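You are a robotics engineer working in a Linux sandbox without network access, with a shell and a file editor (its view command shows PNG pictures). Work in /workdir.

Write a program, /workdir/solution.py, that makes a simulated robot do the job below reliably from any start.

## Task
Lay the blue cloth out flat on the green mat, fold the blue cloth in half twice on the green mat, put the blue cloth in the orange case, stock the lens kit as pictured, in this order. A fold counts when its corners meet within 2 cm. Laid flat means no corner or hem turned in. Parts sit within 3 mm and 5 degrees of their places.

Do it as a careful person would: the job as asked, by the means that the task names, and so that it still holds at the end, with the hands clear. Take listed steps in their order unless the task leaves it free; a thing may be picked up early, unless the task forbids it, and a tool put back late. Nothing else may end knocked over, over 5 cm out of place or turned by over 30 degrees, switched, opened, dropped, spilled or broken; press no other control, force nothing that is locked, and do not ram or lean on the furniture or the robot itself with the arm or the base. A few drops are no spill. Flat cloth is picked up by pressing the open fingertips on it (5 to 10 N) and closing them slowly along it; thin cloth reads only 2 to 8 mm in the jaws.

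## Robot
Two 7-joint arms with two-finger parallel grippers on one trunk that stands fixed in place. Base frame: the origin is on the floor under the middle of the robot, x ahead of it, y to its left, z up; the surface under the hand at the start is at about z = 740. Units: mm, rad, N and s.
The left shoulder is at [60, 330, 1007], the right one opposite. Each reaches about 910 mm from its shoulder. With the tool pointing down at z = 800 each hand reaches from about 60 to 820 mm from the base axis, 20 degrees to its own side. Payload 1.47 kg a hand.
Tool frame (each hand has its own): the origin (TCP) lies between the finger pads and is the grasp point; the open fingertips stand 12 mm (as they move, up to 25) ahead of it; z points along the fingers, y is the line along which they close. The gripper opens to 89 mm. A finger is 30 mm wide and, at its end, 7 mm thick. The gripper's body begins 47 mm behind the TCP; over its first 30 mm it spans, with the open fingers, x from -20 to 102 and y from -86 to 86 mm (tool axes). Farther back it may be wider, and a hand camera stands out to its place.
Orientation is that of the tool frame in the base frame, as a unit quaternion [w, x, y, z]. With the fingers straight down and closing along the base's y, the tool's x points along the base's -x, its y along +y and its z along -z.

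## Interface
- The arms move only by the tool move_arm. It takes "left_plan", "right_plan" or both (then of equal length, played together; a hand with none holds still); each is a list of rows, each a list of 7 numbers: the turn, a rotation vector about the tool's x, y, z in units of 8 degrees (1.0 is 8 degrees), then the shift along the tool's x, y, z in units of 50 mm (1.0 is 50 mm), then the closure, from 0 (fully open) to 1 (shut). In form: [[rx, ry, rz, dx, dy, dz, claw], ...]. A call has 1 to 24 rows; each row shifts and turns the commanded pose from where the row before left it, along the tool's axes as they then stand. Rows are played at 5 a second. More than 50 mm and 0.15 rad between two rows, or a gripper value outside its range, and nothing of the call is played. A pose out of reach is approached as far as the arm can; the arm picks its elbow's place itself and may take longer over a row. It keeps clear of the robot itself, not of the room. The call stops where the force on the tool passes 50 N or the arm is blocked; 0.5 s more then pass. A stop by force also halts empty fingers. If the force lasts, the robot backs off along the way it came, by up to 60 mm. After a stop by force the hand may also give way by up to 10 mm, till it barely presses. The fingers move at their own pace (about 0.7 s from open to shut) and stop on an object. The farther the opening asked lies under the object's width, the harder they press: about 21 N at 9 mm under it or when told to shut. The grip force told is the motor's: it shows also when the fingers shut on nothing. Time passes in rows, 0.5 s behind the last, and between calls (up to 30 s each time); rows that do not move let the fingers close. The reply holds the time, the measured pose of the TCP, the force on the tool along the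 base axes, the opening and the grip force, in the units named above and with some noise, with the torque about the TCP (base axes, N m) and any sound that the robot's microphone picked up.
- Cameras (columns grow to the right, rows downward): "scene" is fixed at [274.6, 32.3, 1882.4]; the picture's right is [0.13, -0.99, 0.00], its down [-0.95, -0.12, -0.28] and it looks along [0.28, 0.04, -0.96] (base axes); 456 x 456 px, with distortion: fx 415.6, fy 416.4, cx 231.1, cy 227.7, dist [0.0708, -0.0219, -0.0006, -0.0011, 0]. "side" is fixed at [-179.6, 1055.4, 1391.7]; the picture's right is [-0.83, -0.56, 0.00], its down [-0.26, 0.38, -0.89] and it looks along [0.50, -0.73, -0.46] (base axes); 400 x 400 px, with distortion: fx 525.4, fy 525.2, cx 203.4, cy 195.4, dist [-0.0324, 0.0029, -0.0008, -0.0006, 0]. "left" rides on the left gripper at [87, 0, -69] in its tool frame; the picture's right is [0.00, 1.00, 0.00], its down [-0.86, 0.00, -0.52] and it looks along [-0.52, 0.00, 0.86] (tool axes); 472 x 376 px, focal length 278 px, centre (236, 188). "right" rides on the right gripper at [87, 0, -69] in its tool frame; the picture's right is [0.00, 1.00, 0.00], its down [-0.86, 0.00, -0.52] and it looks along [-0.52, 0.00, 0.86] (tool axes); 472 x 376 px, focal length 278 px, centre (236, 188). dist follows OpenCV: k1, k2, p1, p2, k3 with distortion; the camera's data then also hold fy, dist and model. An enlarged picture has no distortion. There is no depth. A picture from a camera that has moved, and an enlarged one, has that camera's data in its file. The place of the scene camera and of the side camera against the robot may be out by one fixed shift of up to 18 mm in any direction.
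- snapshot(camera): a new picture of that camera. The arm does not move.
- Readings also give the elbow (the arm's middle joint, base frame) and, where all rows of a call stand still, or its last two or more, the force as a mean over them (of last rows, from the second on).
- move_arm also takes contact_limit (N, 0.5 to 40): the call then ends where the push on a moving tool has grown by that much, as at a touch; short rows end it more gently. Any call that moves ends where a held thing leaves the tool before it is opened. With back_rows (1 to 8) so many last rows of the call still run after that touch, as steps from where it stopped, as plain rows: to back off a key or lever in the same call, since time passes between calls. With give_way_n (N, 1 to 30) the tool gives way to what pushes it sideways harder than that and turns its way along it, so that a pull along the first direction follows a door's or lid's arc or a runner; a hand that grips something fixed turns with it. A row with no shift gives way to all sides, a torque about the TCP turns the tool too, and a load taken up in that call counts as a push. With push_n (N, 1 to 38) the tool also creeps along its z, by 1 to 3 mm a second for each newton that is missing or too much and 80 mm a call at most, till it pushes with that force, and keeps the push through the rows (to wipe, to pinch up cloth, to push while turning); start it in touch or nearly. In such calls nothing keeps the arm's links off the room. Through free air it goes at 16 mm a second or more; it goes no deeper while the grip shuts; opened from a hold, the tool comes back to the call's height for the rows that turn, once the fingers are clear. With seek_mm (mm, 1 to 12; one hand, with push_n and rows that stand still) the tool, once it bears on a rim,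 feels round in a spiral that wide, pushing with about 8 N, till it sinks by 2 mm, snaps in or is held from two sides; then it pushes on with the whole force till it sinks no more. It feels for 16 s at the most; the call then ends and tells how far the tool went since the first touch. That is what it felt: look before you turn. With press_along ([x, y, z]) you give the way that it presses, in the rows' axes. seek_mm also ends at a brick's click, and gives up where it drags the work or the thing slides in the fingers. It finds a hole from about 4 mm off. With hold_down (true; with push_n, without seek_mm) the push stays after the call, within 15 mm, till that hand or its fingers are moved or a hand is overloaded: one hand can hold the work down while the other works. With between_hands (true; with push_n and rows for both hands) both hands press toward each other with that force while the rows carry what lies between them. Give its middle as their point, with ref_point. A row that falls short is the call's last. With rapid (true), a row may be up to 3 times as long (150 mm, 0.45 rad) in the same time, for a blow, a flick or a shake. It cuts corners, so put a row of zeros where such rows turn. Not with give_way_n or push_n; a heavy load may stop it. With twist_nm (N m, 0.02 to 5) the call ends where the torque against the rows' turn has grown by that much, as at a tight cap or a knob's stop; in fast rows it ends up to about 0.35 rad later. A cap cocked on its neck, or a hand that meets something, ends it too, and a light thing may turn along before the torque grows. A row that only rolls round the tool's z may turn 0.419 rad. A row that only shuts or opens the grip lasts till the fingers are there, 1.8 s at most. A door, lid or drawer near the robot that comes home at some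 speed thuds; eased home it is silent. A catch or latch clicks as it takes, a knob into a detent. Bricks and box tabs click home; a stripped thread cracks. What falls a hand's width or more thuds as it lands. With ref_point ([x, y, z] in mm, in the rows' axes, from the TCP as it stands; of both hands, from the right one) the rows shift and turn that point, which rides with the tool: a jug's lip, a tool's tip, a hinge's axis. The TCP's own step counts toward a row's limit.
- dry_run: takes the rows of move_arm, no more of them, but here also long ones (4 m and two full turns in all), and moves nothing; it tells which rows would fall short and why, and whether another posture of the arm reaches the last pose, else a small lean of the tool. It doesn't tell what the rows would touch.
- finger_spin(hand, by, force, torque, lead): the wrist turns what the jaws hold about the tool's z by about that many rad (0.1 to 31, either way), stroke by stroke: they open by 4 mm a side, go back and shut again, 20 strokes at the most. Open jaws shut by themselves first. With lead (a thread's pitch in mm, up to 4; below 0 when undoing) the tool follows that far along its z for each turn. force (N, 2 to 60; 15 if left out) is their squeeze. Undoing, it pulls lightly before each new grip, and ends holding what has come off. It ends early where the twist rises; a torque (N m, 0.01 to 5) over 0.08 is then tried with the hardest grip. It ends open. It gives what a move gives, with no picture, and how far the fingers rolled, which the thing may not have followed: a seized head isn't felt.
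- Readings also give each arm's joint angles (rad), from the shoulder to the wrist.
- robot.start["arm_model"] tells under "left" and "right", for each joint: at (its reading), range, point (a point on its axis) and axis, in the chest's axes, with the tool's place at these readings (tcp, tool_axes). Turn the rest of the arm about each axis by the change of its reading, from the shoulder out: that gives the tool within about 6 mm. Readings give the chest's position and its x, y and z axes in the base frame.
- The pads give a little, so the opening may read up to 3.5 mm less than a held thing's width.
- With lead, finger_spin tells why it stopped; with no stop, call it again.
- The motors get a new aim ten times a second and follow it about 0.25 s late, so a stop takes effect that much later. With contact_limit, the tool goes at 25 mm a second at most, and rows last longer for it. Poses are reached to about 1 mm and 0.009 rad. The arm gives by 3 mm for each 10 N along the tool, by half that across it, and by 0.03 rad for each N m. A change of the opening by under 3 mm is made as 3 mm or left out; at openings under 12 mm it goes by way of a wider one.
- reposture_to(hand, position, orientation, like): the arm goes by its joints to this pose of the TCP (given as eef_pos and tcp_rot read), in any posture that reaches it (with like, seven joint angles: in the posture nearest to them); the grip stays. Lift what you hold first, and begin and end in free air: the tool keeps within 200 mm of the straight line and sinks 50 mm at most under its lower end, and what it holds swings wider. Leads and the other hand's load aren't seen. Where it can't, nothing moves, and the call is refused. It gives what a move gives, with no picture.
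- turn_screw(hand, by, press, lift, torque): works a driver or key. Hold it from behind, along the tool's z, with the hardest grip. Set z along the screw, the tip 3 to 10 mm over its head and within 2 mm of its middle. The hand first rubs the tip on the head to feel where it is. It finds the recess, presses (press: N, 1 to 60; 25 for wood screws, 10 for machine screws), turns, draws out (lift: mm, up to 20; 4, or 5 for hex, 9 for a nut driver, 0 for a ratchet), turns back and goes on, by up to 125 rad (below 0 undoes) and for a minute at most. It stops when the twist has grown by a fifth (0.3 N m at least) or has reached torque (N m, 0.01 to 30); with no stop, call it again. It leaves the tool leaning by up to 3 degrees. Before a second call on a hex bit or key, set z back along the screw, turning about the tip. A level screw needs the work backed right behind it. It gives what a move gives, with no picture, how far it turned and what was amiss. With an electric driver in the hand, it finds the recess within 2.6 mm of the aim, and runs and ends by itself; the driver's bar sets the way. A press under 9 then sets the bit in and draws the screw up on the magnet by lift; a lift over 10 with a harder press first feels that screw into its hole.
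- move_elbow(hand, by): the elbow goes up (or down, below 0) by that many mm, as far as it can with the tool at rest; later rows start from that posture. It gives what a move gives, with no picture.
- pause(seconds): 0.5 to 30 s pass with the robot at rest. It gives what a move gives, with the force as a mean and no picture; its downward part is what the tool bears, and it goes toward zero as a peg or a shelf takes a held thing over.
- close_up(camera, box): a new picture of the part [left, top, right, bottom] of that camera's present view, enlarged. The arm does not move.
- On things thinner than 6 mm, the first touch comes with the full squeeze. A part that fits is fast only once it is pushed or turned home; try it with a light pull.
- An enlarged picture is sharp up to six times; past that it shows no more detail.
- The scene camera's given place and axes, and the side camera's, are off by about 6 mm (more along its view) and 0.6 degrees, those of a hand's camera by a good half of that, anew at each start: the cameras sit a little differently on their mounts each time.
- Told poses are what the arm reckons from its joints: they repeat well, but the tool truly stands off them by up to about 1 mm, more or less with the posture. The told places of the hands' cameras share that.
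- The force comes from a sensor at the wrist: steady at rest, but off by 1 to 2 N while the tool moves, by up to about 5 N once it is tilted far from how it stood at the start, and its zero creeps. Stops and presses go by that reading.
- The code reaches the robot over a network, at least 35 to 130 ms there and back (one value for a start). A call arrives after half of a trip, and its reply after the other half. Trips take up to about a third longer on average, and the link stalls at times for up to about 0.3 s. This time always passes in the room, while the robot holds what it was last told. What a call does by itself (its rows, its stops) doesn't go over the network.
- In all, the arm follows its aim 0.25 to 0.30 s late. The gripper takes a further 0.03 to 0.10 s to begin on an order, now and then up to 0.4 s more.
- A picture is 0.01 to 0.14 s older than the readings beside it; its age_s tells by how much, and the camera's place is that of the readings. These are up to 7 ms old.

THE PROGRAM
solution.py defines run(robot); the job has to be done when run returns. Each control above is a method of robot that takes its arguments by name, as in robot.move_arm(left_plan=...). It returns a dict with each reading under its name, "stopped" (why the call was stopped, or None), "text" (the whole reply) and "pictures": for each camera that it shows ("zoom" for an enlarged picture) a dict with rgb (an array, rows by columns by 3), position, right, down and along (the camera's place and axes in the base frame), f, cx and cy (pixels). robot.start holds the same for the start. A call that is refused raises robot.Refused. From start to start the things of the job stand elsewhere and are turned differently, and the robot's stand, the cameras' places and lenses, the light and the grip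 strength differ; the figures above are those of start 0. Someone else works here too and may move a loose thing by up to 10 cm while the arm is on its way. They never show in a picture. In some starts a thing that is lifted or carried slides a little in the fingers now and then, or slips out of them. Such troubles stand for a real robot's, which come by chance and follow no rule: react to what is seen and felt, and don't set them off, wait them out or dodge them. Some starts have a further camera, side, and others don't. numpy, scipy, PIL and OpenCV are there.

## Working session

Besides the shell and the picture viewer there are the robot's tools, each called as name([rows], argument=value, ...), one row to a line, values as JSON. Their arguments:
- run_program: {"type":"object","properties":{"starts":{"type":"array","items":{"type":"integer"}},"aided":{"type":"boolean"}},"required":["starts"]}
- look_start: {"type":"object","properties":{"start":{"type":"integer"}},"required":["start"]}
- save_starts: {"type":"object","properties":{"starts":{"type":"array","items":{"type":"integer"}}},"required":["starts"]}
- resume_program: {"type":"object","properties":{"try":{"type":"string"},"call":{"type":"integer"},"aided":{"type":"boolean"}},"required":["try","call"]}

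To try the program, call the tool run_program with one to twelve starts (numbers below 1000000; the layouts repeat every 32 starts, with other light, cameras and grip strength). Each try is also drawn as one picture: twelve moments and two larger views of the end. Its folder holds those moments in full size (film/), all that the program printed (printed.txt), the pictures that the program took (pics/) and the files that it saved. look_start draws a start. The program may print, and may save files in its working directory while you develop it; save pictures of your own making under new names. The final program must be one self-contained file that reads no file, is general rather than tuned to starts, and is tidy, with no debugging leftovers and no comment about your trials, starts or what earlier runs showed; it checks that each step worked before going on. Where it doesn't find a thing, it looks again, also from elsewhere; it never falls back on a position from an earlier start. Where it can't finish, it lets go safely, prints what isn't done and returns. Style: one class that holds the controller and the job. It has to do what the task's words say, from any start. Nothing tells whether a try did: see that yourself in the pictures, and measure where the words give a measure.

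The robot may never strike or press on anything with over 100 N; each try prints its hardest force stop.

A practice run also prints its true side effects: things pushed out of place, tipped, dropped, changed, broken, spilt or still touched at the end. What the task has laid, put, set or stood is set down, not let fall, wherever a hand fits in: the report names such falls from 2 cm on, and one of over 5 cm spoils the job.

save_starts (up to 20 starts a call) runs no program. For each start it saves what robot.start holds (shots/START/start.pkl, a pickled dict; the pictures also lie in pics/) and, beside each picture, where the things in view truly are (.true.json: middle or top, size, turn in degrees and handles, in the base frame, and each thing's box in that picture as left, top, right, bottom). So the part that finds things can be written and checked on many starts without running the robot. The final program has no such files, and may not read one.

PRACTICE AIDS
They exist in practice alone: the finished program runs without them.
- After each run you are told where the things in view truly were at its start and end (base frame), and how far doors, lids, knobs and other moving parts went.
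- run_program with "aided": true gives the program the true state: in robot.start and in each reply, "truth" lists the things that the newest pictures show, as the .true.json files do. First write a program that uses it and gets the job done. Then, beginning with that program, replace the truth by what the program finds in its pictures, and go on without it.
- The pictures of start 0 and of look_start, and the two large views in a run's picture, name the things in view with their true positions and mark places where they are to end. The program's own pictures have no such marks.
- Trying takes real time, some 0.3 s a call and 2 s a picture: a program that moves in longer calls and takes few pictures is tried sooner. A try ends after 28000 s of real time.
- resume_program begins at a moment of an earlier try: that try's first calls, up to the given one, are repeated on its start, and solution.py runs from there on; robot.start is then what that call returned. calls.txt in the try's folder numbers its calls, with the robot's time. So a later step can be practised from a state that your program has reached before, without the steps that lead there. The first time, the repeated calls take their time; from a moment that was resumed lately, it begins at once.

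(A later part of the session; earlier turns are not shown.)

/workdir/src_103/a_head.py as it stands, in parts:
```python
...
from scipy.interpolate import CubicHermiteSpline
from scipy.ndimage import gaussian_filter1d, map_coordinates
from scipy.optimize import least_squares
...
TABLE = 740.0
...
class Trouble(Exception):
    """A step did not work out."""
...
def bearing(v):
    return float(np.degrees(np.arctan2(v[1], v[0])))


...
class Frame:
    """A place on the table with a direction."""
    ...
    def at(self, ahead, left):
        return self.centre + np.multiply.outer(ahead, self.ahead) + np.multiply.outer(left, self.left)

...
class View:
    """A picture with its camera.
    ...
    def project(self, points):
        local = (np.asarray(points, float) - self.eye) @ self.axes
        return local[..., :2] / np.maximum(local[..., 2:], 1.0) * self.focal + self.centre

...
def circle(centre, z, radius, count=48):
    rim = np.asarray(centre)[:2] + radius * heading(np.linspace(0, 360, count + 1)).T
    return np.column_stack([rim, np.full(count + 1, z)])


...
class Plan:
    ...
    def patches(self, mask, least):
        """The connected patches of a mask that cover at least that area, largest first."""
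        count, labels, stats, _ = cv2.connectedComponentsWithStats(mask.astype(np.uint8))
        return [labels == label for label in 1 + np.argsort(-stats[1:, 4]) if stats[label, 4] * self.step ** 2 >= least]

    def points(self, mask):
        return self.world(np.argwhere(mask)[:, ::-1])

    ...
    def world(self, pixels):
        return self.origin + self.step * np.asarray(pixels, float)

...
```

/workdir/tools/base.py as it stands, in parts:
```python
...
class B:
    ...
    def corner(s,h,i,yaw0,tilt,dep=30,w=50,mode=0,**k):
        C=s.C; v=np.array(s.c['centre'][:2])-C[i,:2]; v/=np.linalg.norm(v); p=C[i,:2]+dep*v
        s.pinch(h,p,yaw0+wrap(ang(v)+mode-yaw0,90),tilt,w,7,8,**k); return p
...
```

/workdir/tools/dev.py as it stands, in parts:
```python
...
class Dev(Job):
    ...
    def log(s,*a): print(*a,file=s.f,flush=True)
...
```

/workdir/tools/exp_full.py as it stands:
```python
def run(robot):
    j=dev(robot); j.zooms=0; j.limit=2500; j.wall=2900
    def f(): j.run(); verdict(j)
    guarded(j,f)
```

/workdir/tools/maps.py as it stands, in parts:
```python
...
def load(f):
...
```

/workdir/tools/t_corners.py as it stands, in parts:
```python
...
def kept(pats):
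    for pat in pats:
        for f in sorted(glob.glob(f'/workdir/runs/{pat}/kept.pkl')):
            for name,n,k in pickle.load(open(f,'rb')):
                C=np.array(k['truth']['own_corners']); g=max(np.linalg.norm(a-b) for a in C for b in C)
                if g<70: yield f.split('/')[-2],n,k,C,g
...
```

View /workdir/view/a.png

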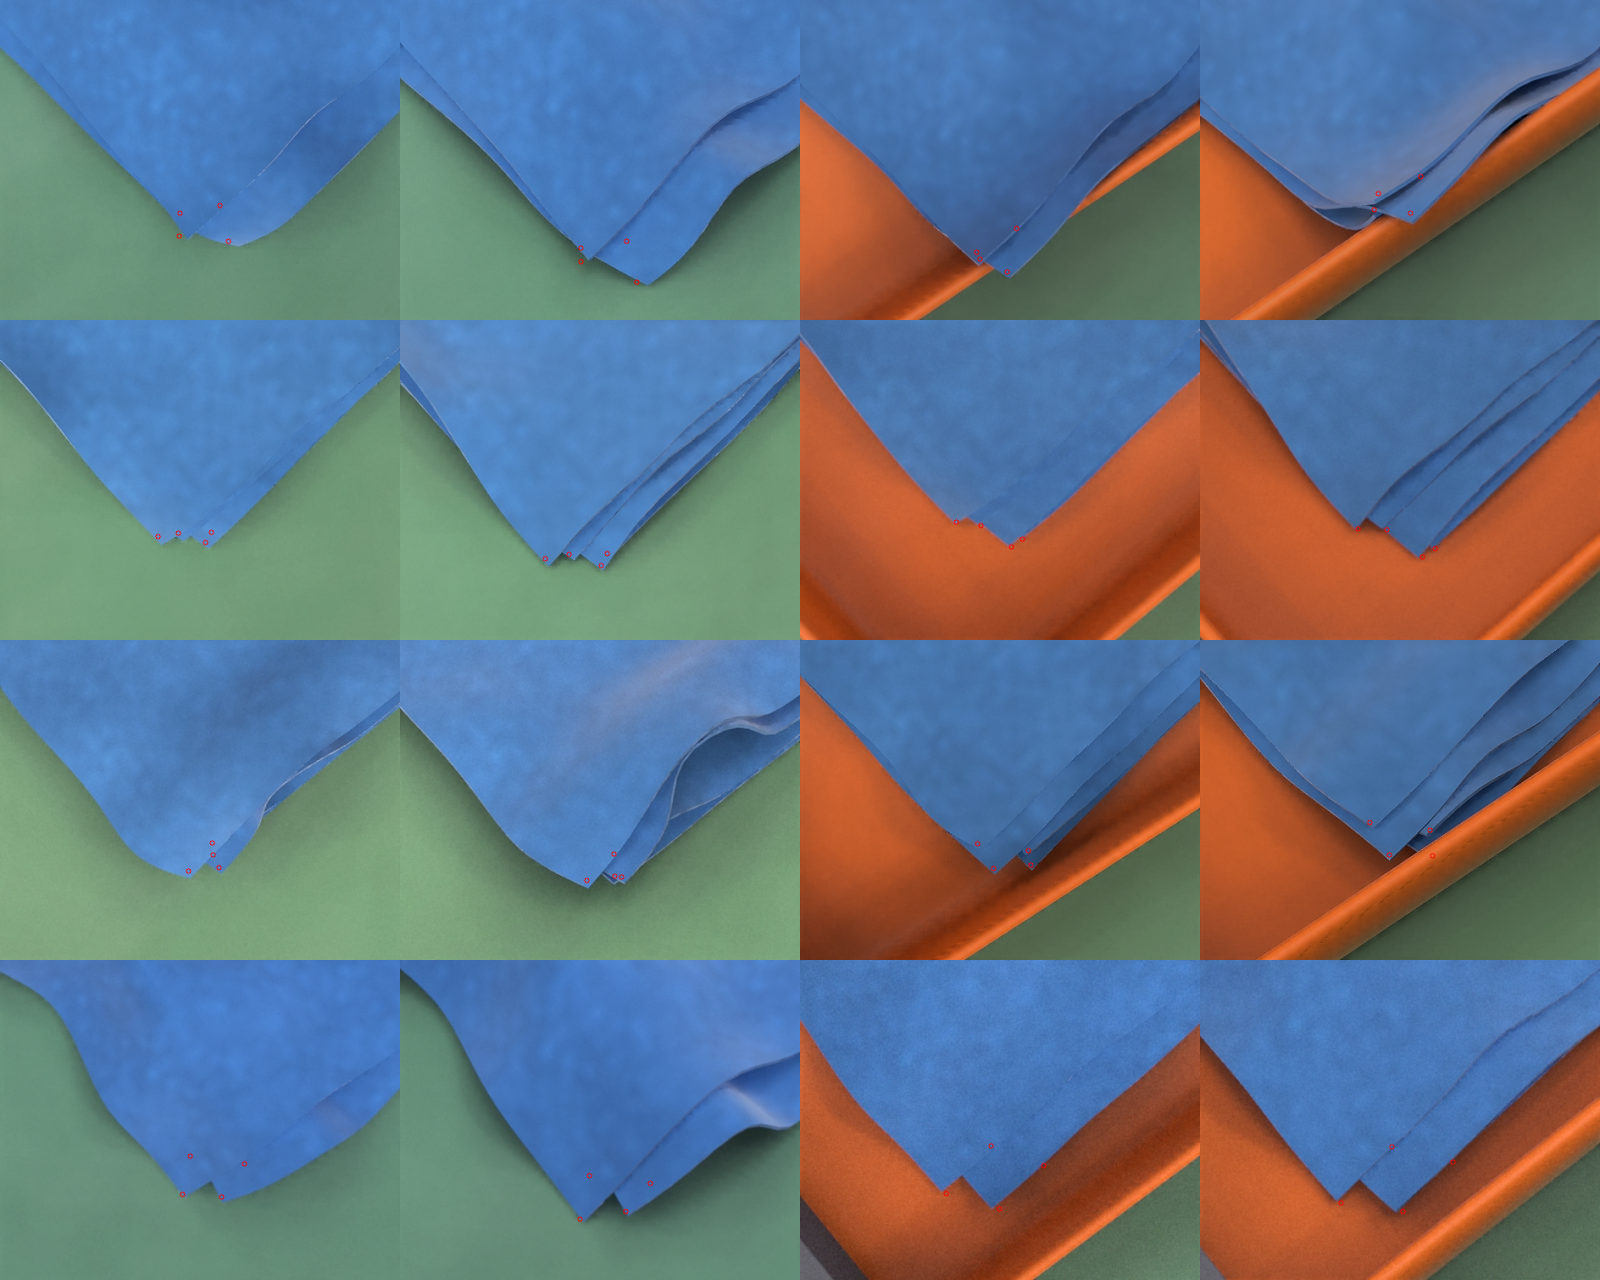

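```bash
cd /workdir && cat > tools/t_z2.py <<'E'
import sys,pickle,glob,numpy as np,cv2
sys.path.insert(0,'.'); import solution as S
from scipy.ndimage import gaussian_filter
rows=[]
for f in ['093_start17','093_start20','093_start21','093_start22','095_start41']:
    for name,n,k in pickle.load(open('runs/%s/kept.pkl'%f,'rb')):
        if not k.get('pics'): continue
        p=k['pics'][2]; v=S.View(p,*p['cam']); C=np.array(k['truth']['own_corners'])
        im=np.log(p['rgb'].astype(np.float32)+4)
        out=[]
        for ch in (im[...,2]+im[...,1],):
            s=1.3
            xx,yy,xy=[gaussian_filter(ch/2,s,order=o) for o in ((0,2),(2,0),(1,1))]
            d=np.hypot((xx-yy)/2,xy); m=(xx+yy)/2; r=(np.abs(m)+d)*s*s
            g=np.hypot(gaussian_filter(ch/2,s,order=(0,1)),gaussian_filter(ch/2,s,order=(1,0)))*s
            e=np.hypot(r,g*0.6); noise=np.median(e[:100,150:320]); print(f,n,'noise %.4f'%noise,'mm/px %.2f'%(np.linalg.norm(C[0]-v.eye)/v.focal))
            out.append(cv2.cvtColor(np.clip(e/noise*30,0,255).astype(np.uint8),cv2.COLOR_GRAY2BGR))
        im=out[0].copy()
        for c in C: cv2.circle(im,tuple(int(x) for x in v.project(c)),3,(0,0,255),1)
        rows.append(cv2.resize(im,(400,320),interpolation=cv2.INTER_AREA))
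rows+=[rows[0]*0]*2
cv2.imwrite('view/a.png',np.vstack([np.hstack(rows[i:i+4]) for i in range(0,12,4)]))
E
python3 tools/t_z2.py; for d in runs/10[23]_*; do grep -A1 "LOOK" $d/log.txt | grep -B1 corners | grep -A1 -E "sides \[[0-9.]+, [23][0-9][0-9]|sides \[[23][0-9][0-9]" | grep corners | cut -c1-90 | sed "s/^/${d:5} /"; done
```

```text
093_start17 243 noise 0.0042 mm/px 0.18
093_start17 267 noise 0.0035 mm/px 0.15
093_start20 284 noise 0.0039 mm/px 0.18
093_start20 308 noise 0.0051 mm/px 0.18
093_start21 289 noise 0.0058 mm/px 0.18
093_start21 313 noise 0.0040 mm/px 0.17
093_start22 228 noise 0.0041 mm/px 0.18
093_start22 253 noise 0.0085 mm/px 0.18
095_start41 196 noise 0.0046 mm/px 0.18
095_start41 220 noise 0.0054 mm/px 0.16
102_start71 ## corners [[-69, 147, 5], [-71, 144, 1], [-73, -147, 0], [-72, -148, 1]] Frame(centre=arr
102_start71 ## corners [[-48, -98, 1], [-72, -69, 7], [1, -41, 5], [-7, -36, 2]] Frame(centre=array([6
102_start71 ## corners [[-72, 151, 2], [-69, 144, 2], [-71, -143, 11], [-71, -144, 0]] Frame(centre=ar
102_start71 ## corners [[-63, -137, 0], [-59, -144, 13], [-81, 143, 1], [-49, 152, 6]] Frame(centre=ar
102_start72 ## corners [[-54, -151, 4], [-71, -141, 1], [-69, 149, 7], [-73, 143, 1]] Frame(centre=arr
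102_start72 ## corners [[-72, -149, 5], [-72, -143, 10], [-69, 150, 12], [-74, 144, 1]] Frame(centre=a
102_start72 ## corners [[-66, 148, 5], [-70, -145, 2], [-71, -148, 0], [-70, 146, 5]] Frame(centre=arr
102_start74 ## corners [[-36, 122, 1], [-26, -146, 1], [-36, 139, 3], [-31, 128, 10]] Frame(centre=arr
102_start74 ## corners [[-29, 118, 0], [-30, -138, 1], [-29, 129, 2], [-23, 119, 3]] Frame(centre=arra
102_start74 ## corners [[-61, 154, 1], [-69, -140, 3], [-70, -151, 2], [-67, 140, 1]] Frame(centre=arr
102_start74 ## corners [[-71, 149, 1], [-70, -142, -3], [-67, -144, 10], [-70, 144, 2]] Frame(centre=a
102_start92 ## corners [[-66, -141, 10], [-69, -147, 0], [-69, 147, 1], [-70, 144, 1]] Frame(centre=ar
102_start92 ## corners [[-67, -143, 11], [-68, -147, 0], [-69, 148, 1], [-70, 148, 1]] Frame(centre=ar
102_start92 ## corners [[-66, -146, 12], [-64, -146, 1], [-70, 148, 1], [-71, 148, 2]] Frame(centre=ar
103_start68 ## corners [[-48, -156, 1], [-83, -141, -4], [-60, 150, 16], [-50, 130, 3]] Frame(centre=a
103_start68 ## corners [[-65, 146, 1], [-73, 145, 1], [-69, -148, 2], [-63, -142, -10]] Frame(centre=a
103_start69 ## corners [[-68, -147, 0], [-72, -143, 2], [-70, 151, 3], [-73, 146, 1]] Frame(centre=arr
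103_start69 ## corners [[92, 17, 32], [68, 22, 32], [-128, 28, 14], [-118, 6, 1]] Frame(centre=array([
103_start69 ## corners [[-73, -114, 6], [-41, -103, 4], [-44, 120, 17], [-60, 141, 12]] Frame(centre=a
103_start70 ## corners [[-73, 151, 1], [-72, -143, 1], [-72, -148, 1], [-70, 150, 5]] Frame(centre=arr
103_start80 ## corners [[-69, 147, 2], [-74, 147, 1], [-73, -148, -2], [-69, -146, 0]] Frame(centre=ar
103_start80 ## corners [[-71, -151, 0], [-73, 145, 1], [-70, 149, 5], [-71, -137, 15]] Frame(centre=ar
103_start87 ## corners [[-75, 149, 2], [-67, -136, 15], [-71, -146, 8], [-72, 148, 1]] Frame(centre=ar
103_start88 ## corners [[-74, 148, 2], [-74, -144, 7], [-75, -149, 4], [-73, 147, 1]] Frame(centre=arr
103_start89 ## corners [[-70, -145, -3], [-59, 142, 6], [-65, 145, 12], [-64, -145, -13]] Frame(centre
103_start90 ## corners [[-67, -153, 2], [-71, 142, 1], [-67, 149, 1], [-72, -145, 1]] Frame(centre=arr
103_start91 ## corners [[-74, -149, -5], [-78, 142, 1], [-74, 147, 1], [-77, -147, 6]] Frame(centre=ar
103_start91 ## corners [[-53, -23, 1], [-54, -114, 4], [-66, -101, 1], [-39, -26, 1]] Frame(centre=arr
103_start93 ## corners [[-75, -145, 8], [-69, 144, 13], [-75, 145, 1], [-73, -149, 9]] Frame(centre=ar
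103_start94 ## corners [[-55, -149, 9], [-72, -141, -3], [-72, 153, 5], [-56, 145, 3]] Frame(centre=ar
103_start96 ## corners [[17, -150, 20], [41, -153, 30], [-23, 110, 1], [-67, 107, 1]] Frame(centre=arr
103_start96 ## corners [[-13, 154, 13], [-40, 155, 1], [-26, -121, 1], [-24, -91, 6]] Frame(centre=arr
103_start96 ## corners [[-74, 144, 3], [-57, -135, 8], [-73, -140, 14], [-69, 149, 18]] Frame(centre=a
```

View /workdir/view/a.png

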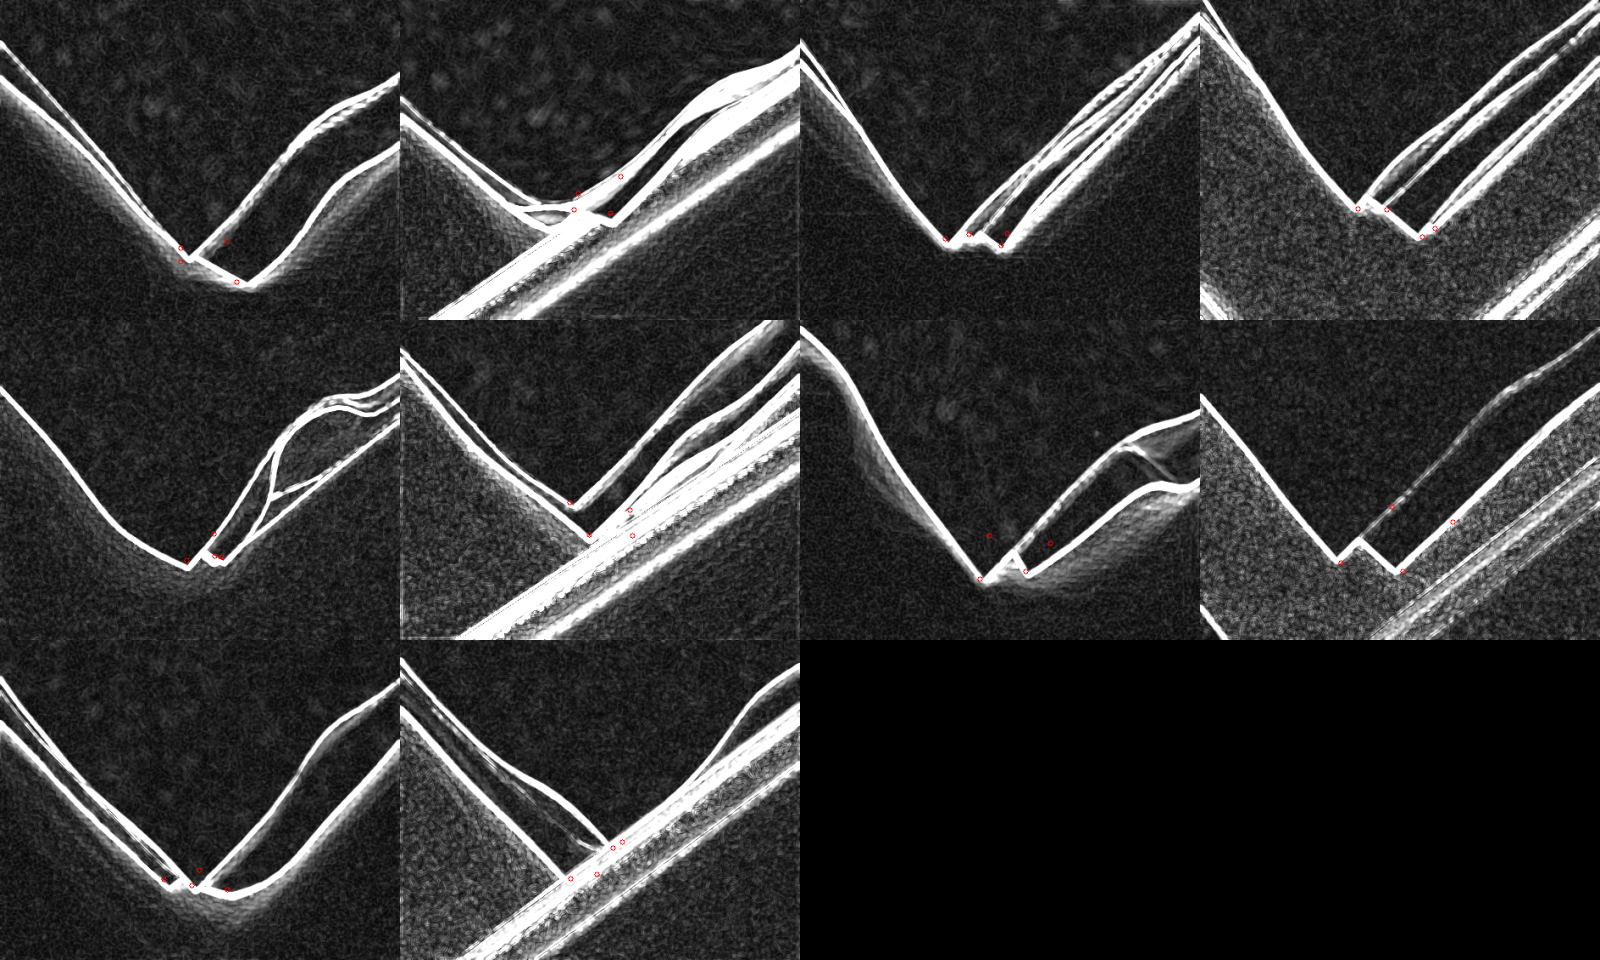

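```bash
cd /workdir && grep -B4 "TELL.*left hand did not get" runs/103_start70/log.txt | cut -c1-260; echo; grep -B3 "TELL.*right hand did not get" runs/103_start93/log.txt | cut -c1-230; echo; grep -B8 "TELL.*stopped in row 9" runs/103_start80/log.txt | cut -c1-260; echo;  for s in 87 89 80; do grep -B9 -A3 "TELL.*microscope" runs/103_start$s/log.txt | cut -c1-200; echo; done
```

```text
129 t307 move<carry<fold_once L[384, 212, 76, 90, 0, 0] F[0, 0, 0] w2.0 q[0.2, -0.2, 0.1, 0.0, 1.9] R[385, -36, 75, 90, 0, 0] F[0, 0, 0] w2.0 q[0.1, 0.1, 0.6, -0.1, -0.8] 
130 t312 move<carry<fold_once L[590, 170, 18, 74, 0, 32] F[0, 0, 0] w2.0 q[0.3, 1.1, 0.1, -0.0, 1.6] R[522, -69, 18, 74, 0, 32] F[0, 0, 0] w2.0 q[0.1, 0.9, 0.4, 0.0, -0.9] 
131 t313 set_jaws<slip_off<fold_once L[590, 171, 18, 74, 0, 32] F[0, 0, 0] w24.1 q[0.3, 1.1, 0.1, -0.0, 1.6] R[522, -68, 19, 74, 0, 32] F[0, 0, 1] w24.1 q[0.1, 0.9, 0.4, 0.0, -0.9] 
132 t314 move<slip_off<fold_once L[604, 167, 39, 74, 0, 32] F[0, 0, 0] w24.1 q[0.3, 1.3, 0.0, -0.0, 1.6] R[539, -74, 47, 74, 0, 32] F[0, 0, 1] w24.1 q[0.1, 0.9, 0.4, 0.0, -0.9]  left hand out of reach, approached as far as the arm can: row 3 (row 3: the arm is
## TELL Handling the cloth: the left hand did not get to [626. 160. 817.].

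222 t559 move<slide<unroll R[731, 10, 125, 40, 15, 0] F[0, 1, -1] w0.0 q[0.3, 1.0, 0.4, -0.3, -0.1] 
## note unroll 13.75
223 t563 move<touch_down<slide R[731, 141, 64, 88, 42, -2] F[0, 3, 1] w0.0 q[0.3, 1.5, 0.9, -0.2, -1.2]  right hand out of reach, approached as far as the arm can: row 12 (row 12: the arm is stretched; short by 35.0 mm and 0.052 r
## TELL Handling the cloth: the right hand did not get to [731. 135. 792.].
--
601 t1564 move<park<unroll L[400, 481, 295, 20, 0, 0] F[0, 0, 0] w0.0 q[-0.2, -0.4, -0.2, -0.1, -0.0] 
## note unroll 12.35
602 t1568 move<touch_down<slide R[716, 133, 48, 93, 41, -1] F[0, 4, 2] w0.0 q[0.3, 1.4, 0.7, 0.0, -1.3]  right hand out of reach, approached as far as the arm can: row 18 (row 18: the arm is stretched; short by 23.0 mm and 0.017 r
## TELL Handling the cloth: the right hand did not get to [718. 127. 792.].

186 t438 clamp_overhang<fold_again<pack_cloth R[313, -46, 6, -91, 0, 34] F[3, 0, 7] w2.1 q[-0.5, -0.8, 2.0, 1.2, 2.0] 
## note clamp 21.0
187 t441 move<touch_down<pinch L[414, -78, 26, -16, 0, 4] F[0, 0, 0] w39.5 q[0.7, 0.5, 0.2, -0.2, 0.8] 
188 t443 feel<touch_down<pinch L[412, -78, 1, -16, 0, 4] F[-1, 1, 2] w39.5 q[0.7, 0.6, 0.2, -0.2, 0.8] stopped in row 5 (left hand): the force on the tool changed by as much as was asked; the commanded p
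189 t446 pinch<scoop<fold_again L[417, -63, 1, -16, 0, 4] F[-2, -3, 7] w1.5 q[0.7, 0.5, 0.2, -0.2, 0.7] 
190 t447 move<pinch<scoop L[416, -58, 20, -16, 0, 4] F[-3, 0, -1] w1.1 q[0.6, 0.5, 0.2, -0.2, 0.7] 
191 t453 move<fold_again<pack_cloth L[470, 119, 67, -16, 0, -25] F[-3, 2, 0] w0.8 q[0.1, 0.2, 0.2, 0.6, -0.4] R[357, 150, 60, 24, 25, -20] F[2, -1, 0] w2.5 q[-1.0, -0.8, 2.1, 0.2, 0.6] 
192 t455 move<fold_again<pack_cloth L[485, 169, 15, -16, 0, -30] F[0, 0, 0] w0.0 q[-0.0, 0.4, 0.2, 0.7, -0.7] R[381, 216, 15, 73, 1, -33] F[0, 0, 1] w2.1 q[-1.3, -1.0, 2.3, 0.1, -0.0] stopped in row 9 (left hand): the held thing left the tool; the commanded po
## TELL Handling the cloth: stopped in row 9 (left hand): the held thing left the tool; the commanded pose is now the measured one.

47 t95 set_jaws<release<set_down R[412, -378, 42, -8, 0, 0] F[0, 0, 0] w33.2 q[-0.1, -0.1, -0.1, -0.0, 0.0] 
48 t96 move<release<set_down R[412, -378, 143, -8, 0, 0] F[0, 0, 0] w33.2 q[-0.1, -0.3, -0.1, -0.0, 0.0] 
49 t99 move<hover<locate R[464, -72, 131, 32, 0, 0] F[0, 0, -1] w88.8 q[0.3, 0.1, 0.3, -0.0, 0.0] 
51 snapshot [[570, 338, 742], [585, 240, 747], [616, 145, 741], [661, 306, 741]] 0.24 791.0
53 close_up [[570, 338, 742], [585, 240, 747], [616, 145, 741], [661, 306, 741]] 0.24 791.0
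## note pocket microscope 1.45 False 0 None [463. -69.] TRUE [464.0, -70.0, 764.0] 0 45.0
54 t103 move<grasp<pick R[464, -70, 61, 33, 0, 0] F[0, 0, 0] w47.2 q[0.3, 0.3, 0.3, -0.1, 0.1] 
55 t105 feel<grasp<pick R[463, -69, 30, 32, 0, 0] F[0, 0, 0] w47.2 q[0.3, 0.3, 0.3, -0.1, 0.1] 
56 t106 set_jaws<grasp<pick R[463, -69, 30, 32, 0, 0] F[0, 0, 0] w0.0 q[0.3, 0.3, 0.3, -0.1, 0.1] 
## TELL Making room: the pocket microscope is not in the fingers.
57 t107 set_jaws<release<recover L[400, 481, 295, 20, 0, 0] F[0, 0, 0] w88.8 q[-0.2, -0.4, -0.2, -0.1, 0.0] 
58 t108 move<release<recover L[400, 481, 295, 20, 0, 0] F[0, 0, 0] w88.8 q[-0.2, -0.4, -0.2, -0.1, 0.0] 
59 t109 set_jaws<release<recover R[463, -69, 30, 32, 0, 0] F[0, 0, 0] w38.8 q[0.3, 0.3, 0.3, -0.1, 0.1] 

47 t94 set_jaws<release<set_down R[419, -278, 61, 8, 0, 0] F[0, 0, 0] w41.1 q[0.1, -0.1, 0.0, 0.0, -0.0] 
48 t95 move<release<set_down R[420, -278, 160, 8, 0, 0] F[0, 0, 0] w41.1 q[0.1, -0.3, 0.0, 0.0, -0.0] 
49 t99 move<hover<locate R[554, -17, 129, 63, 0, 0] F[0, 0, 0] w88.8 q[0.4, 0.5, 0.2, -0.1, -0.5] 
51 snapshot [[638, 349, 742], [654, 249, 741], [714, 115, 755], [777, 320, 741]] 0.31 805.0
53 close_up [[638, 349, 742], [654, 249, 741], [714, 115, 755], [777, 320, 741]] 0.31 805.0
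## note pocket microscope 1.38 False 0 None [553. -19.] TRUE [554.0, -19.0, 764.0] 0 86.0
54 t103 move<grasp<pick R[553, -19, 61, 62, 0, 0] F[0, 0, 0] w47.4 q[0.4, 0.5, 0.2, -0.1, -0.4] 
55 t105 feel<grasp<pick R[554, -19, 30, 62, 0, 0] F[0, 0, 0] w47.4 q[0.4, 0.6, 0.2, -0.2, -0.4] 
56 t106 set_jaws<grasp<pick R[554, -19, 30, 62, 0, 0] F[0, 0, 0] w0.0 q[0.4, 0.6, 0.2, -0.2, -0.4] 
## TELL Making room: the pocket microscope is not in the fingers.
57 t107 set_jaws<release<recover L[401, 480, 295, 20, 0, 0] F[0, 0, 0] w88.8 q[-0.2, -0.4, -0.2, -0.1, 0.0] 
58 t108 move<release<recover L[401, 480, 295, 20, 0, 0] F[0, 0, 0] w88.8 q[-0.2, -0.4, -0.2, -0.1, 0.0] 
59 t109 set_jaws<release<recover R[554, -19, 30, 62, 0, 0] F[0, 0, 0] w38.9 q[0.4, 0.6, 0.2, -0.2, -0.4] 

437 close_up [[525, -162, 754], [523, -165, 745], [525, -159, 746], [521, -165, 757]] 0.25 765.0
## seat
438 t959 move<hover<locate R[380, -198, 130, 23, 0, 0] F[0, 0, 0] w88.7 q[-0.3, -0.4, 0.7, 0.3, -0.3] 
440 snapshot [[525, -162, 754], [523, -165, 745], [525, -159, 746], [521, -165, 757]] 0.25 765.0
442 close_up [[525, -162, 754], [523, -165, 745], [525, -159, 746], [521, -165, 757]] 0.25 765.0
## note pocket microscope 1.45 False 0 None [ 379. -198.] TRUE [380.0, -198.0, 764.0] 0 113.0
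443 t962 move<grasp<pick R[378, -198, 61, 22, 0, 0] F[0, 0, 0] w46.4 q[-0.3, -0.2, 0.8, 0.2, -0.2] 
444 t964 feel<grasp<pick R[379, -198, 30, 22, 0, 0] F[0, 0, 0] w46.4 q[-0.4, -0.1, 0.8, 0.1, -0.1] 
445 t966 set_jaws<grasp<pick R[379, -198, 30, 22, 0, 0] F[0, 0, 0] w0.0 q[-0.4, -0.1, 0.8, 0.1, -0.1] 
## TELL Stocking the kit: the pocket microscope is not in the fingers.
446 t966 set_jaws<release<recover L[400, 480, 295, 20, 0, 0] F[0, 0, -1] w88.7 q[-0.5, -0.4, 0.1, 0.0, -0.1] 
447 t967 move<release<recover L[400, 480, 295, 20, 0, 0] F[0, 0, -1] w88.7 q[-0.5, -0.4, 0.1, 0.0, -0.1] 
448 t968 set_jaws<release<recover R[379, -198, 30, 22, 0, 0] F[0, 0, 0] w38.8 q[-0.4, -0.1, 0.8, 0.1, -0.1] 
```

```bash
cd /workdir && cat src/g_parts.py; sed -n 1,50p src/c_kit.py
```

```text
    # ------------------------------------------------------------------------------ the parts

    def spread(self, part):
        """How far a part reaches from its middle, as it stands or lies."""
        return np.hypot(part.radius, part.height / 2 * (part in self.fallen))

    def others(self, part):
        """The rims of the parts other than this one."""
        return np.concatenate([circle(point, 0, self.spread(other), 12)[:, :2] for other, point in self.parts.items() if other != part])

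    def grip_yaw(self, part, point, tilt):
        """The yaw that leaves the fingers most room round a part."""
        rims = np.vstack([self.others(part), border(self.case.corners(*CASE_HALF), 20)])
        outward = azimuth("right", point)

        def merit(yaw):
            room = Frame(point, yaw).outside(rims, 17 + tilt / 2, part.radius + 26).min()
            reach = reach_margin("right", grip_pose(point, CARRY + part.grip_height, yaw, tilt))
            return min(room, 15) + min(reach, 20) - 0.03 * abs(yaw - outward - (0, 70, -70)[self.mishaps[part] % 3])

        return max(outward + np.arange(-90, 91, 10), key=merit)

    def hover(self, part, point, yaw, tilt):
        """Bring the right hand to the height at which it carries a part, above a point."""
        pose = within_reach("right", grip_pose(point, CARRY + part.grip_height, yaw, tilt))
        self.move(right=[self.raised("right", tip_of(pose)[2] - TABLE), pose])

    def locate(self, part, tilt):
        """Hover over a part, and find its exact place and whether it has fallen over; tell the yaw to take it with."""
        self.empty_places = []
        for _ in range(8):
            aim = self.parts[part]
            yaw = self.grip_yaw(part, aim, tilt)
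            self.opening["right"] = FULL_OPENING
            self.hover(part, aim, yaw, tilt)
            view = self.picture("right")
            point, standing = self.spot(part, False, view, aim, 120)
            level, exact = self.ground(part, False, point), None
            if standing > 0.6 and dist(point, aim) < 45:
                exact = fit_part(self.zoom("right", point, level + part.height), part, point, level)
            place, lying = self.spot(part, True, view, aim, 120) if standing < (1.38 if exact is None else 1.22) else (None, 0)
            self.note(part.name, standing, exact is None, lying, place, point)
            self.fallen.pop(part, None)
            if lying > (0.78, 0.78, 0.6)[self.mishaps[part] % 3] + 0.12 * (exact is not None or standing > 1.25):
                self.parts[part], self.fallen[part] = place.centre, nearest(place.angle, azimuth("right", aim), 180)
            elif standing > (0.6 if dist(point, aim) < 15 else 0.95):
                self.parts[part] = point if exact is None else exact
            else:
                self.empty_places.append(aim)
                self.search_part(part, [])
                continue
            if dist(self.parts[part], aim) < 15:
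                return self.fallen.get(part, yaw)
        raise Trouble(f"the {part.name} is not where it seemed to be")

    def holds(self, part, hand="right"):
        return self.opening[hand] == 0 and -9 < self.width(hand) - 2 * part.radius < 3

    def check_part(self, part, hand="right"):
        if not self.holds(part, hand):
            raise Trouble(f"the {part.name} is not in the fingers")

    def hold_height(self, part, tilt):
        """How high above its support the middle of the pads takes a part."""
        return max(part.radius + 3, 4 + np.abs(heading(tilt)) @ [12, 15]) if part in self.fallen else part.grip_height

    def grasp(self, hand, part, point, yaw, tilt):
        """Lower a hovering hand round a part and shut it."""
        lying = part in self.fallen
        level = self.ground(part, lying, point)
        self.opening[hand] = 2 * part.radius + 22
        self.move(step=20, **{hand: grip_pose(point, level + (70 if lying else part.height + 25), yaw, tilt)})
        pose = grip_pose(point, level + self.hold_height(part, tilt), yaw, tilt)
        if self.feel(hand, pose, 4):
            if not lying or self.pose(hand)[2] > pose[2] + 1.5 * part.radius:
                raise Trouble(f"the fingers met something at the {part.name}")
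            self.move(**{hand: lifted(self.pose(hand), 3)})
        self.set_jaws(**{hand: 0})
        self.check_part(part, hand)

    def pick(self, part, tilt):
        """Take a part with the right hand and lift it; tell the yaw and the tilt with which it is held."""
        yaw, tilt = self.locate(part, tilt), tilt * (part not in self.fallen)
        self.grasp("right", part, self.parts[part], yaw, tilt)
        self.move(step=25, right=lifted(self.pose("right"), CARRY))
        return yaw, tilt

    def bring(self, part, point, yaw, tilt):
        self.move(step=30, right=grip_pose(point, CARRY + part.grip_height, yaw, tilt))
        self.check_part(part)

    def release(self, part, hand="right"):
        """Open the fingers a little and lift them off a part."""
        self.set_jaws(**{hand: max(2 * part.radius + 14, self.opening[hand])})
        pose = self.pose(hand)
        self.move(step=20, **{hand: lifted(pose, max(TABLE + CARRY + part.grip_height - tip_of(pose)[2] - 12, 0))})

    def set_down(self, part, point, yaw, tilt):
        """Set the held part down on the mat."""
        height = self.hold_height(part, tilt)
        self.bring(part, point, yaw, tilt)
        self.move(step=20, right=grip_pose(point, height + 30, yaw, tilt))
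        self.feel("right", grip_pose(point, height - 12, yaw, tilt), 3)
        self.parts[part] = point
        self.release(part)

    def recover(self, part, spot):
        """After a mishap, set a part that is still held down at that spot; else it is to be sought under the hand."""
        self.release(part, "left")
        self.park("left")
        if self.holds(part):
            self.move(step=15, right=lifted(self.pose("right"), max(TABLE + CARRY + part.grip_height - self.pose("right")[2], 0)))
            return self.set_down(part, spot, *self.pose("right")[3:5])
        if self.opening["right"] == 0:
            self.parts[part] = tip_of(self.pose("right"))[:2]
        self.release(part)

    def free_spot(self, part, cloth):
        """A place on the mat where a part is in nothing's way."""
        spots = grid(self.mat(0).mean(0) - [150, 0], (120, (self.left_edge - self.right_edge) / 2 - 30), (10, 10))
        spots = spots[[reach_margin("right", grip_pose(spot, CARRY + part.grip_height, 0, 0)) > 20 for spot in spots]]
        rooms = [self.out_of_the_way(spots, cloth), gaps(spots, self.others(part)) - 40, gaps(spots, self.obstacles) - 45,
                 self.case.outside(spots, *CASE_HALF) - 45, spots[:, 0] - self.front - 25, spots[:, 1] - self.right_edge - 25]
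        return spots[np.argmax(np.min(rooms, 0))]

    def make_room(self, cloth):
        """Set aside the parts that are in the cloth's way."""
        def set_aside(part):
            tilt = self.lean_for("right", azimuth("right", self.parts[part]), self.parts[part], height=CARRY + part.grip_height)[0]
            tilt, spot = self.pick(part, tilt)[1], self.free_spot(part, cloth)
            self.set_down(part, spot, self.grip_yaw(part, spot, tilt), tilt)

        parts = sorted(PARTS, key=lambda part: self.out_of_the_way(self.parts[part], cloth))
        self.persist("Making room", [part for part in parts if self.out_of_the_way(self.parts[part], cloth) < 0],
                     set_aside, lambda part: self.recover(part, self.free_spot(part, cloth)))
        self.park("right")

    def clearing(self, part):
        """A free place that both hands reach once the cloth is off the mat."""
        x, y = max(self.front + 60, 505), np.clip(self.case.corners(*CASE_HALF)[:, 1].max() + 110, 120, 190)
        return max((np.array([x, y - aside]) for aside in (0, 70, 140, 210)),
                   key=lambda spot: min(gaps(spot, self.others(part)), self.case.outside(spot, *CASE_HALF), 55))

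    def lid_lies_ahead(self, part, place):
        """Whether a lying part of one colour has its lid at the far end. The lid's seam shows only from the foot's side."""
        seams = []
        for way, tilt in ((FAR, 35), (NEAR, 0)):
            self.move(left=camera_pose(place.at(-70 * way, 0), 200, place.angle, tilt))
            seams.append(seam_strength(self.zoom("left", place.centre, part.radius), part, place, way))
        self.note(part.name, seams)
        return seams[0] > seams[1]

    def stand_up(self, part):
        """Lay the fallen part that the right hand holds in the clearing, and turn it onto its foot with the left hand."""
        spot = self.clearing(part)
        self.set_down(part, spot, 0, 0)
        self.park("right")
        self.opening["left"] = FULL_OPENING
        self.move(left=self.way_to("left", camera_pose(spot, 200, 0, 15)))
        view = self.picture("left")
        place, score = find_fallen(view, part, spot, 100)
        if score < 0.7:
            raise Trouble(f"the {part.name} does not lie where it was laid")
        place = Frame(place.centre, nearest(place.angle, 0, 180))
        ahead = self.lid_lies_ahead(part, place) if part.top == TEAL else top_lies_ahead(view, part, place)
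        way, tilt = (FAR, -20) if ahead else (NEAR, 60)
        self.note(part.name, place, score, way)
        hold = min(part.grip_height - 3, part.height / 2 + 12)
        point = place.at(way * (hold - part.height / 2), 0)
        self.grasp("left", part, point, place.angle, tilt)
        self.move(step=15, left=[grip_pose(point, hold + 25, place.angle, tilt + turn) for turn in (0, 90 * way)])
        self.feel("left", grip_pose(point, hold - 12, place.angle, tilt + 90 * way), 3)
        self.check_part(part, "left")
        self.parts[part] = point + way * (self.hold_height(part, tilt) - part.radius) * place.ahead
        del self.fallen[part]
        self.release(part, "left")
        self.park("left")

    def hole(self, part):
        return self.case.at(HOLE_ROW, part.hole)

    def sight_hole(self, part, yaw, tilt):
        """Bring the held part over its hole and find the hole's exact place; tell the yaw to set it in with."""
        for _ in range(4):
            yaw, hole = nearest(self.case.angle + 90, yaw, 180), self.hole(part)
            self.bring(part, hole, yaw, tilt)
            exact = fit_hole(self.zoom("right", hole, FOAM_TOP), part, hole)
            if exact is not None:
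                self.case = Frame(self.case.centre + exact - hole, self.case.angle)
                return yaw
            self.move(step=30, right=self.raised("right", 280))
            case, score = find_case(self.picture("right"), self.case.centre, 130)
            if score > 1.2:
                self.case = case
        raise Trouble(f"the hole for the {part.name} is not to be seen")

    def sink(self, part, yaw, tilt):
        """Lower the held part into its hole, tapping round that place where it meets the foam.

        A part that has slid in the fingers lands early in the hole too: a tap beside the hole tells which it was.
        """
        rings = [radius * heading(angle) for radius, step in ((0, 360), (1.3, 60), (2.5, 30)) for angle in range(0, 360, step)]
        foam, clear = 0.0, FOAM_TOP + 26
        for offset in [rings[0], 8 * self.case.ahead, *rings]:
            floor = grip_pose(self.hole(part) + offset, CASE_FLOOR + part.grip_height, yaw, tilt)
            self.move(step=15, right=[lifted(self.pose("right"), floor[2] + clear - self.pose("right")[2]), lifted(floor, clear)])
            self.feel("right", lifted(floor, -4), 2.5, step=4)
            self.check_part(part)
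            level = self.pose("right")[2] - floor[2]
            if level < max(foam - 14, 5):
                return
            foam, clear = max(foam, level), max(foam, level) + (5 if foam else 26)
        raise Trouble(f"the {part.name} does not go into its hole")

    def seat(self, part):
        """Take a part and set it into its hole in the foam; one that has fallen over is stood up first."""
        hole, height = self.hole(part), CARRY + part.grip_height
        for _ in range(3):
            yaw = nearest(self.case.angle + 90, azimuth("right", hole), 180)
            tilt = max(self.lean_for("right", azimuth("right", self.parts[part]), self.parts[part], height=height)[0],
                       self.lean_for("right", yaw, hole, height=height)[0])
            self.pick(part, tilt)
            if part not in self.fallen:
                break
            self.stand_up(part)
        else:
            raise Trouble(f"the {part.name} does not stay upright")
        self.sink(part, self.sight_hole(part, yaw, tilt), tilt)
        self.parts[part] = self.hole(part)
        self.release(part)
        if not self.is_seated(part, self.zoom("right", self.hole(part), CASE_FLOOR + part.height)):
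            raise Trouble(f"the {part.name} does not sit in its hole")

    def is_seated(self, part, view):
        point, score = find_part(view, part, self.hole(part), 20, CASE_FLOOR)
        return score > 0.5 and dist(point, self.hole(part)) < 4.5

    def stock(self, parts=PARTS):
        self.park("left")
        self.persist("Stocking the kit", list(parts), self.seat, lambda part: self.recover(part, self.clearing(part)))

    def persist(self, step, parts, attempt, tidy):
        """Do a step for each of these parts. After a try that does not work, tidy up and come back to that part."""
        for _ in range(len(parts) + 10):
            if not parts:
                return
            part = parts.pop(0)
            try:
                attempt(part)
            except Trouble as trouble:
                self.tell(f"{step}: {trouble}.")
                parts.insert(0 if self.mishaps[part] % 2 == 0 else len(parts), part)
                self.mishaps[part] += 1
                try:
                    tidy(part)
                except Trouble:
                    self.withdraw()
        if parts:
            raise Trouble(f"{step} did not work for the {' and the '.join(part.name for part in parts)}")


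# ---------------------------------------------------------------------------------- the kit

# Colours against that of the mat: the logarithms of red/green, blue/green and brightness, and their leeway.
GREEN = (0.0, 0.0, -0.1), (0.10, 0.10, 0.6)
BLUE = (-0.19, 0.62, -0.2), (0.2, 0.22, 0.8)
ORANGE = (0.97, -0.38, -0.2), (0.2, 0.28, 0.5)
GREY = (0.29, 0.26, -0.2), (0.1, 0.08, 0.35)
WHITE = (0.32, 0.20, 0.62), (0.08, 0.06, 0.33)
CREAM = (0.33, 0.09, 0.58), (0.08, 0.06, 0.33)
GLASS = (0.15, 0.24, 0.48), (0.08, 0.07, 0.33)
TEAL = (-0.48, 0.23, -0.07), (0.22, 0.10, 0.33)
DARK_TEAL = (-0.5, 0.13, -0.7), (0.28, 0.13, 0.6)
BROWN = (0.48, -0.2, -0.9), (0.25, 0.22, 0.5)
YELLOW = (0.43, -0.8, -0.4), (0.14, 0.38, 0.6)
RED = (1.0, -0.03, -0.9), (0.3, 0.17, 0.5)
LIT_BROWN = (0.72, -0.12, -0.45), (0.17, 0.17, 0.45)
LIT_YELLOW = (0.47, -0.8, 0.0), (0.1, 0.25, 0.5)
LIT_TEAL = (-0.48, 0.21, -0.2), (0.22, 0.1, 0.5)
LIT_RED = (1.33, 0.14, -0.35), (0.22, 0.12, 0.5)
METAL = (0.32, 0.19, 0.3), (0.1, 0.1, 0.7)
BLACK = (0.24, 0.17, -1.1), (0.14, 0.13, 0.6)

CASE_HALF = (140.0, 100.0)
CASE_FLOOR = 4.0
ON_CLOTH = 10.0
FOAM_TOP = 24.5
FOAM_EDGE = 60.0
COMPARTMENT = -38.5
HOLE_ROW = 98.2
CARRY = 100.0


@dataclass(frozen=True)
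class Part:
    """A round part and its hole in the foam. `body` is its colour when it stands, and `flank` when it lies."""
    name: str
    height: float
    radius: float
    top_radius: float
    grip_height: float
    top: tuple
    body: tuple
    flank: tuple
    hole: float
    hole_radius: float


PARTS = (Part("lens fluid bottle", 75.7, 16.0, 9.1, 42.0, WHITE, BROWN, LIT_BROWN, 72.6, 17.0),
```

```bash
cd /workdir && cat >> src/b_cloth.py <<'E'


def layer_tips(view, corner, level):
    """The corners that show in a close view of the folded cloth's open corner: the top layer's, then those of the outline.

    Seen aslant, the edge of each layer is a thin line. These lines fence in the top layer.
    """
    plan = view.plan(corner.at(-15, 0), 50, TABLE + level, 0.2)
    r, g, b = np.moveaxis(cv2.GaussianBlur(plan.rgb.astype(np.float32), (0, 0), 1.5) + 2, -1, 0)
    blue = next(iter(plan.patches(((b - g) / (b + g) > 0.05) & ((b - r) / (b + r) > 0.1) & plan.seen, 600)), None)
    if blue is None:
        raise Trouble("the cloth does not lie where it did")
    light = np.log(plan.rgb[..., 1:].sum(-1) + 8.0)
    x, y, xx, yy, xy = (gaussian_filter(light, 1.3, order) for order in ((0, 1), (1, 0), (0, 2), (2, 0), (1, 1)))
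    lines = gaussian_filter(np.hypot(np.abs(xx + yy) / 2 + np.hypot((xx - yy) / 2, xy), 0.4 * np.hypot(x, y)), 1.5)
    smooth = (lines < 2.1 * np.median(lines[blue])) & blue
    top = plan.points(plan.patches(cv2.distanceTransform(smooth.astype(np.uint8), cv2.DIST_L2, 5) * plan.step > 1.5, 0)[0])
    outline = plan.world(max(cv2.findContours(blue.astype(np.uint8), cv2.RETR_EXTERNAL, cv2.CHAIN_APPROX_NONE)[0], key=len)[:, 0])
    reach = gaussian_filter1d(outline @ corner.ahead, 2, mode="wrap")
    tips = (reach == maximum_filter1d(reach, 25, mode="wrap")) & (reach > reach.max() - 18)
    return np.vstack([top[np.argmax(top @ corner.ahead)] + 3 * corner.ahead, outline[tips]])
E
sed -i 's/from scipy.ndimage import gaussian_filter1d, map_coordinates/from scipy.ndimage import gaussian_filter, gaussian_filter1d, map_coordinates, maximum_filter1d/' src/a_head.py
tools/mk.sh tools/exp_full.py
cat > tools/t_z3.py <<'E'
import sys,pickle,glob,numpy as np,cv2,time
sys.path.insert(0,'.'); import solution as S
from scipy.spatial.distance import pdist
rows=[]
for f in ['093_start17','093_start20','093_start21','093_start22','095_start41']:
    for name,n,k in pickle.load(open('runs/%s/kept.pkl'%f,'rb')):
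        if not k.get('pics'): continue
        p=k['pics'][2]; v=S.View(p,*p['cam']); C=np.array(k['truth']['own_corners']); c=C.mean(0)
        F=S.Frame(c[:2],S.bearing(c[:2]-k['cl'].mean(0))); t=time.time(); T=S.layer_tips(v,F,5)
        print(f,n,'true %.0f xy %.0f seen %.0f'%(pdist(C).max(),pdist(C[:,:2]).max(),pdist(T).max()),len(T),'%.2fs'%(time.time()-t))
        im=p['rgb'][:,:,::-1].astype(np.float32); im=np.clip(im*(200/np.percentile(im,98)),0,255).astype(np.uint8).copy()
        for c in C: cv2.circle(im,tuple(int(x) for x in v.project(c)),3,(0,0,255),1)
        for i,c in enumerate(T): cv2.circle(im,tuple(int(x) for x in v.project([*c,745])),7 if i==0 else 4,(255,255,255) if i==0 else (0,255,255),1)
        rows.append(cv2.resize(im,(400,320),interpolation=cv2.INTER_AREA))
rows+=[rows[0]*0]*2
cv2.imwrite('view/a.png',np.vstack([np.hstack(rows[i:i+4]) for i in range(0,12,4)]))
E
python3 tools/t_z3.py
```

```text
093_start17 243 true 14 xy 14 seen 14 2 0.07s
093_start17 267 true 11 xy 10 seen 12 3 0.05s
093_start20 284 true 13 xy 13 seen 11 4 0.05s
093_start20 308 true 16 xy 16 seen 14 3 0.05s
093_start21 289 true 8 xy 8 seen 6 3 0.05s
093_start21 313 true 14 xy 13 seen 10 3 0.05s
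093_start22 228 true 17 xy 17 seen 9 3 0.05s
093_start22 253 true 24 xy 24 seen 12 3 0.05s
095_start41 196 true 17 xy 14 seen 13 3 0.05s
095_start41 220 true 17 xy 10 seen 11 2 0.05s
```

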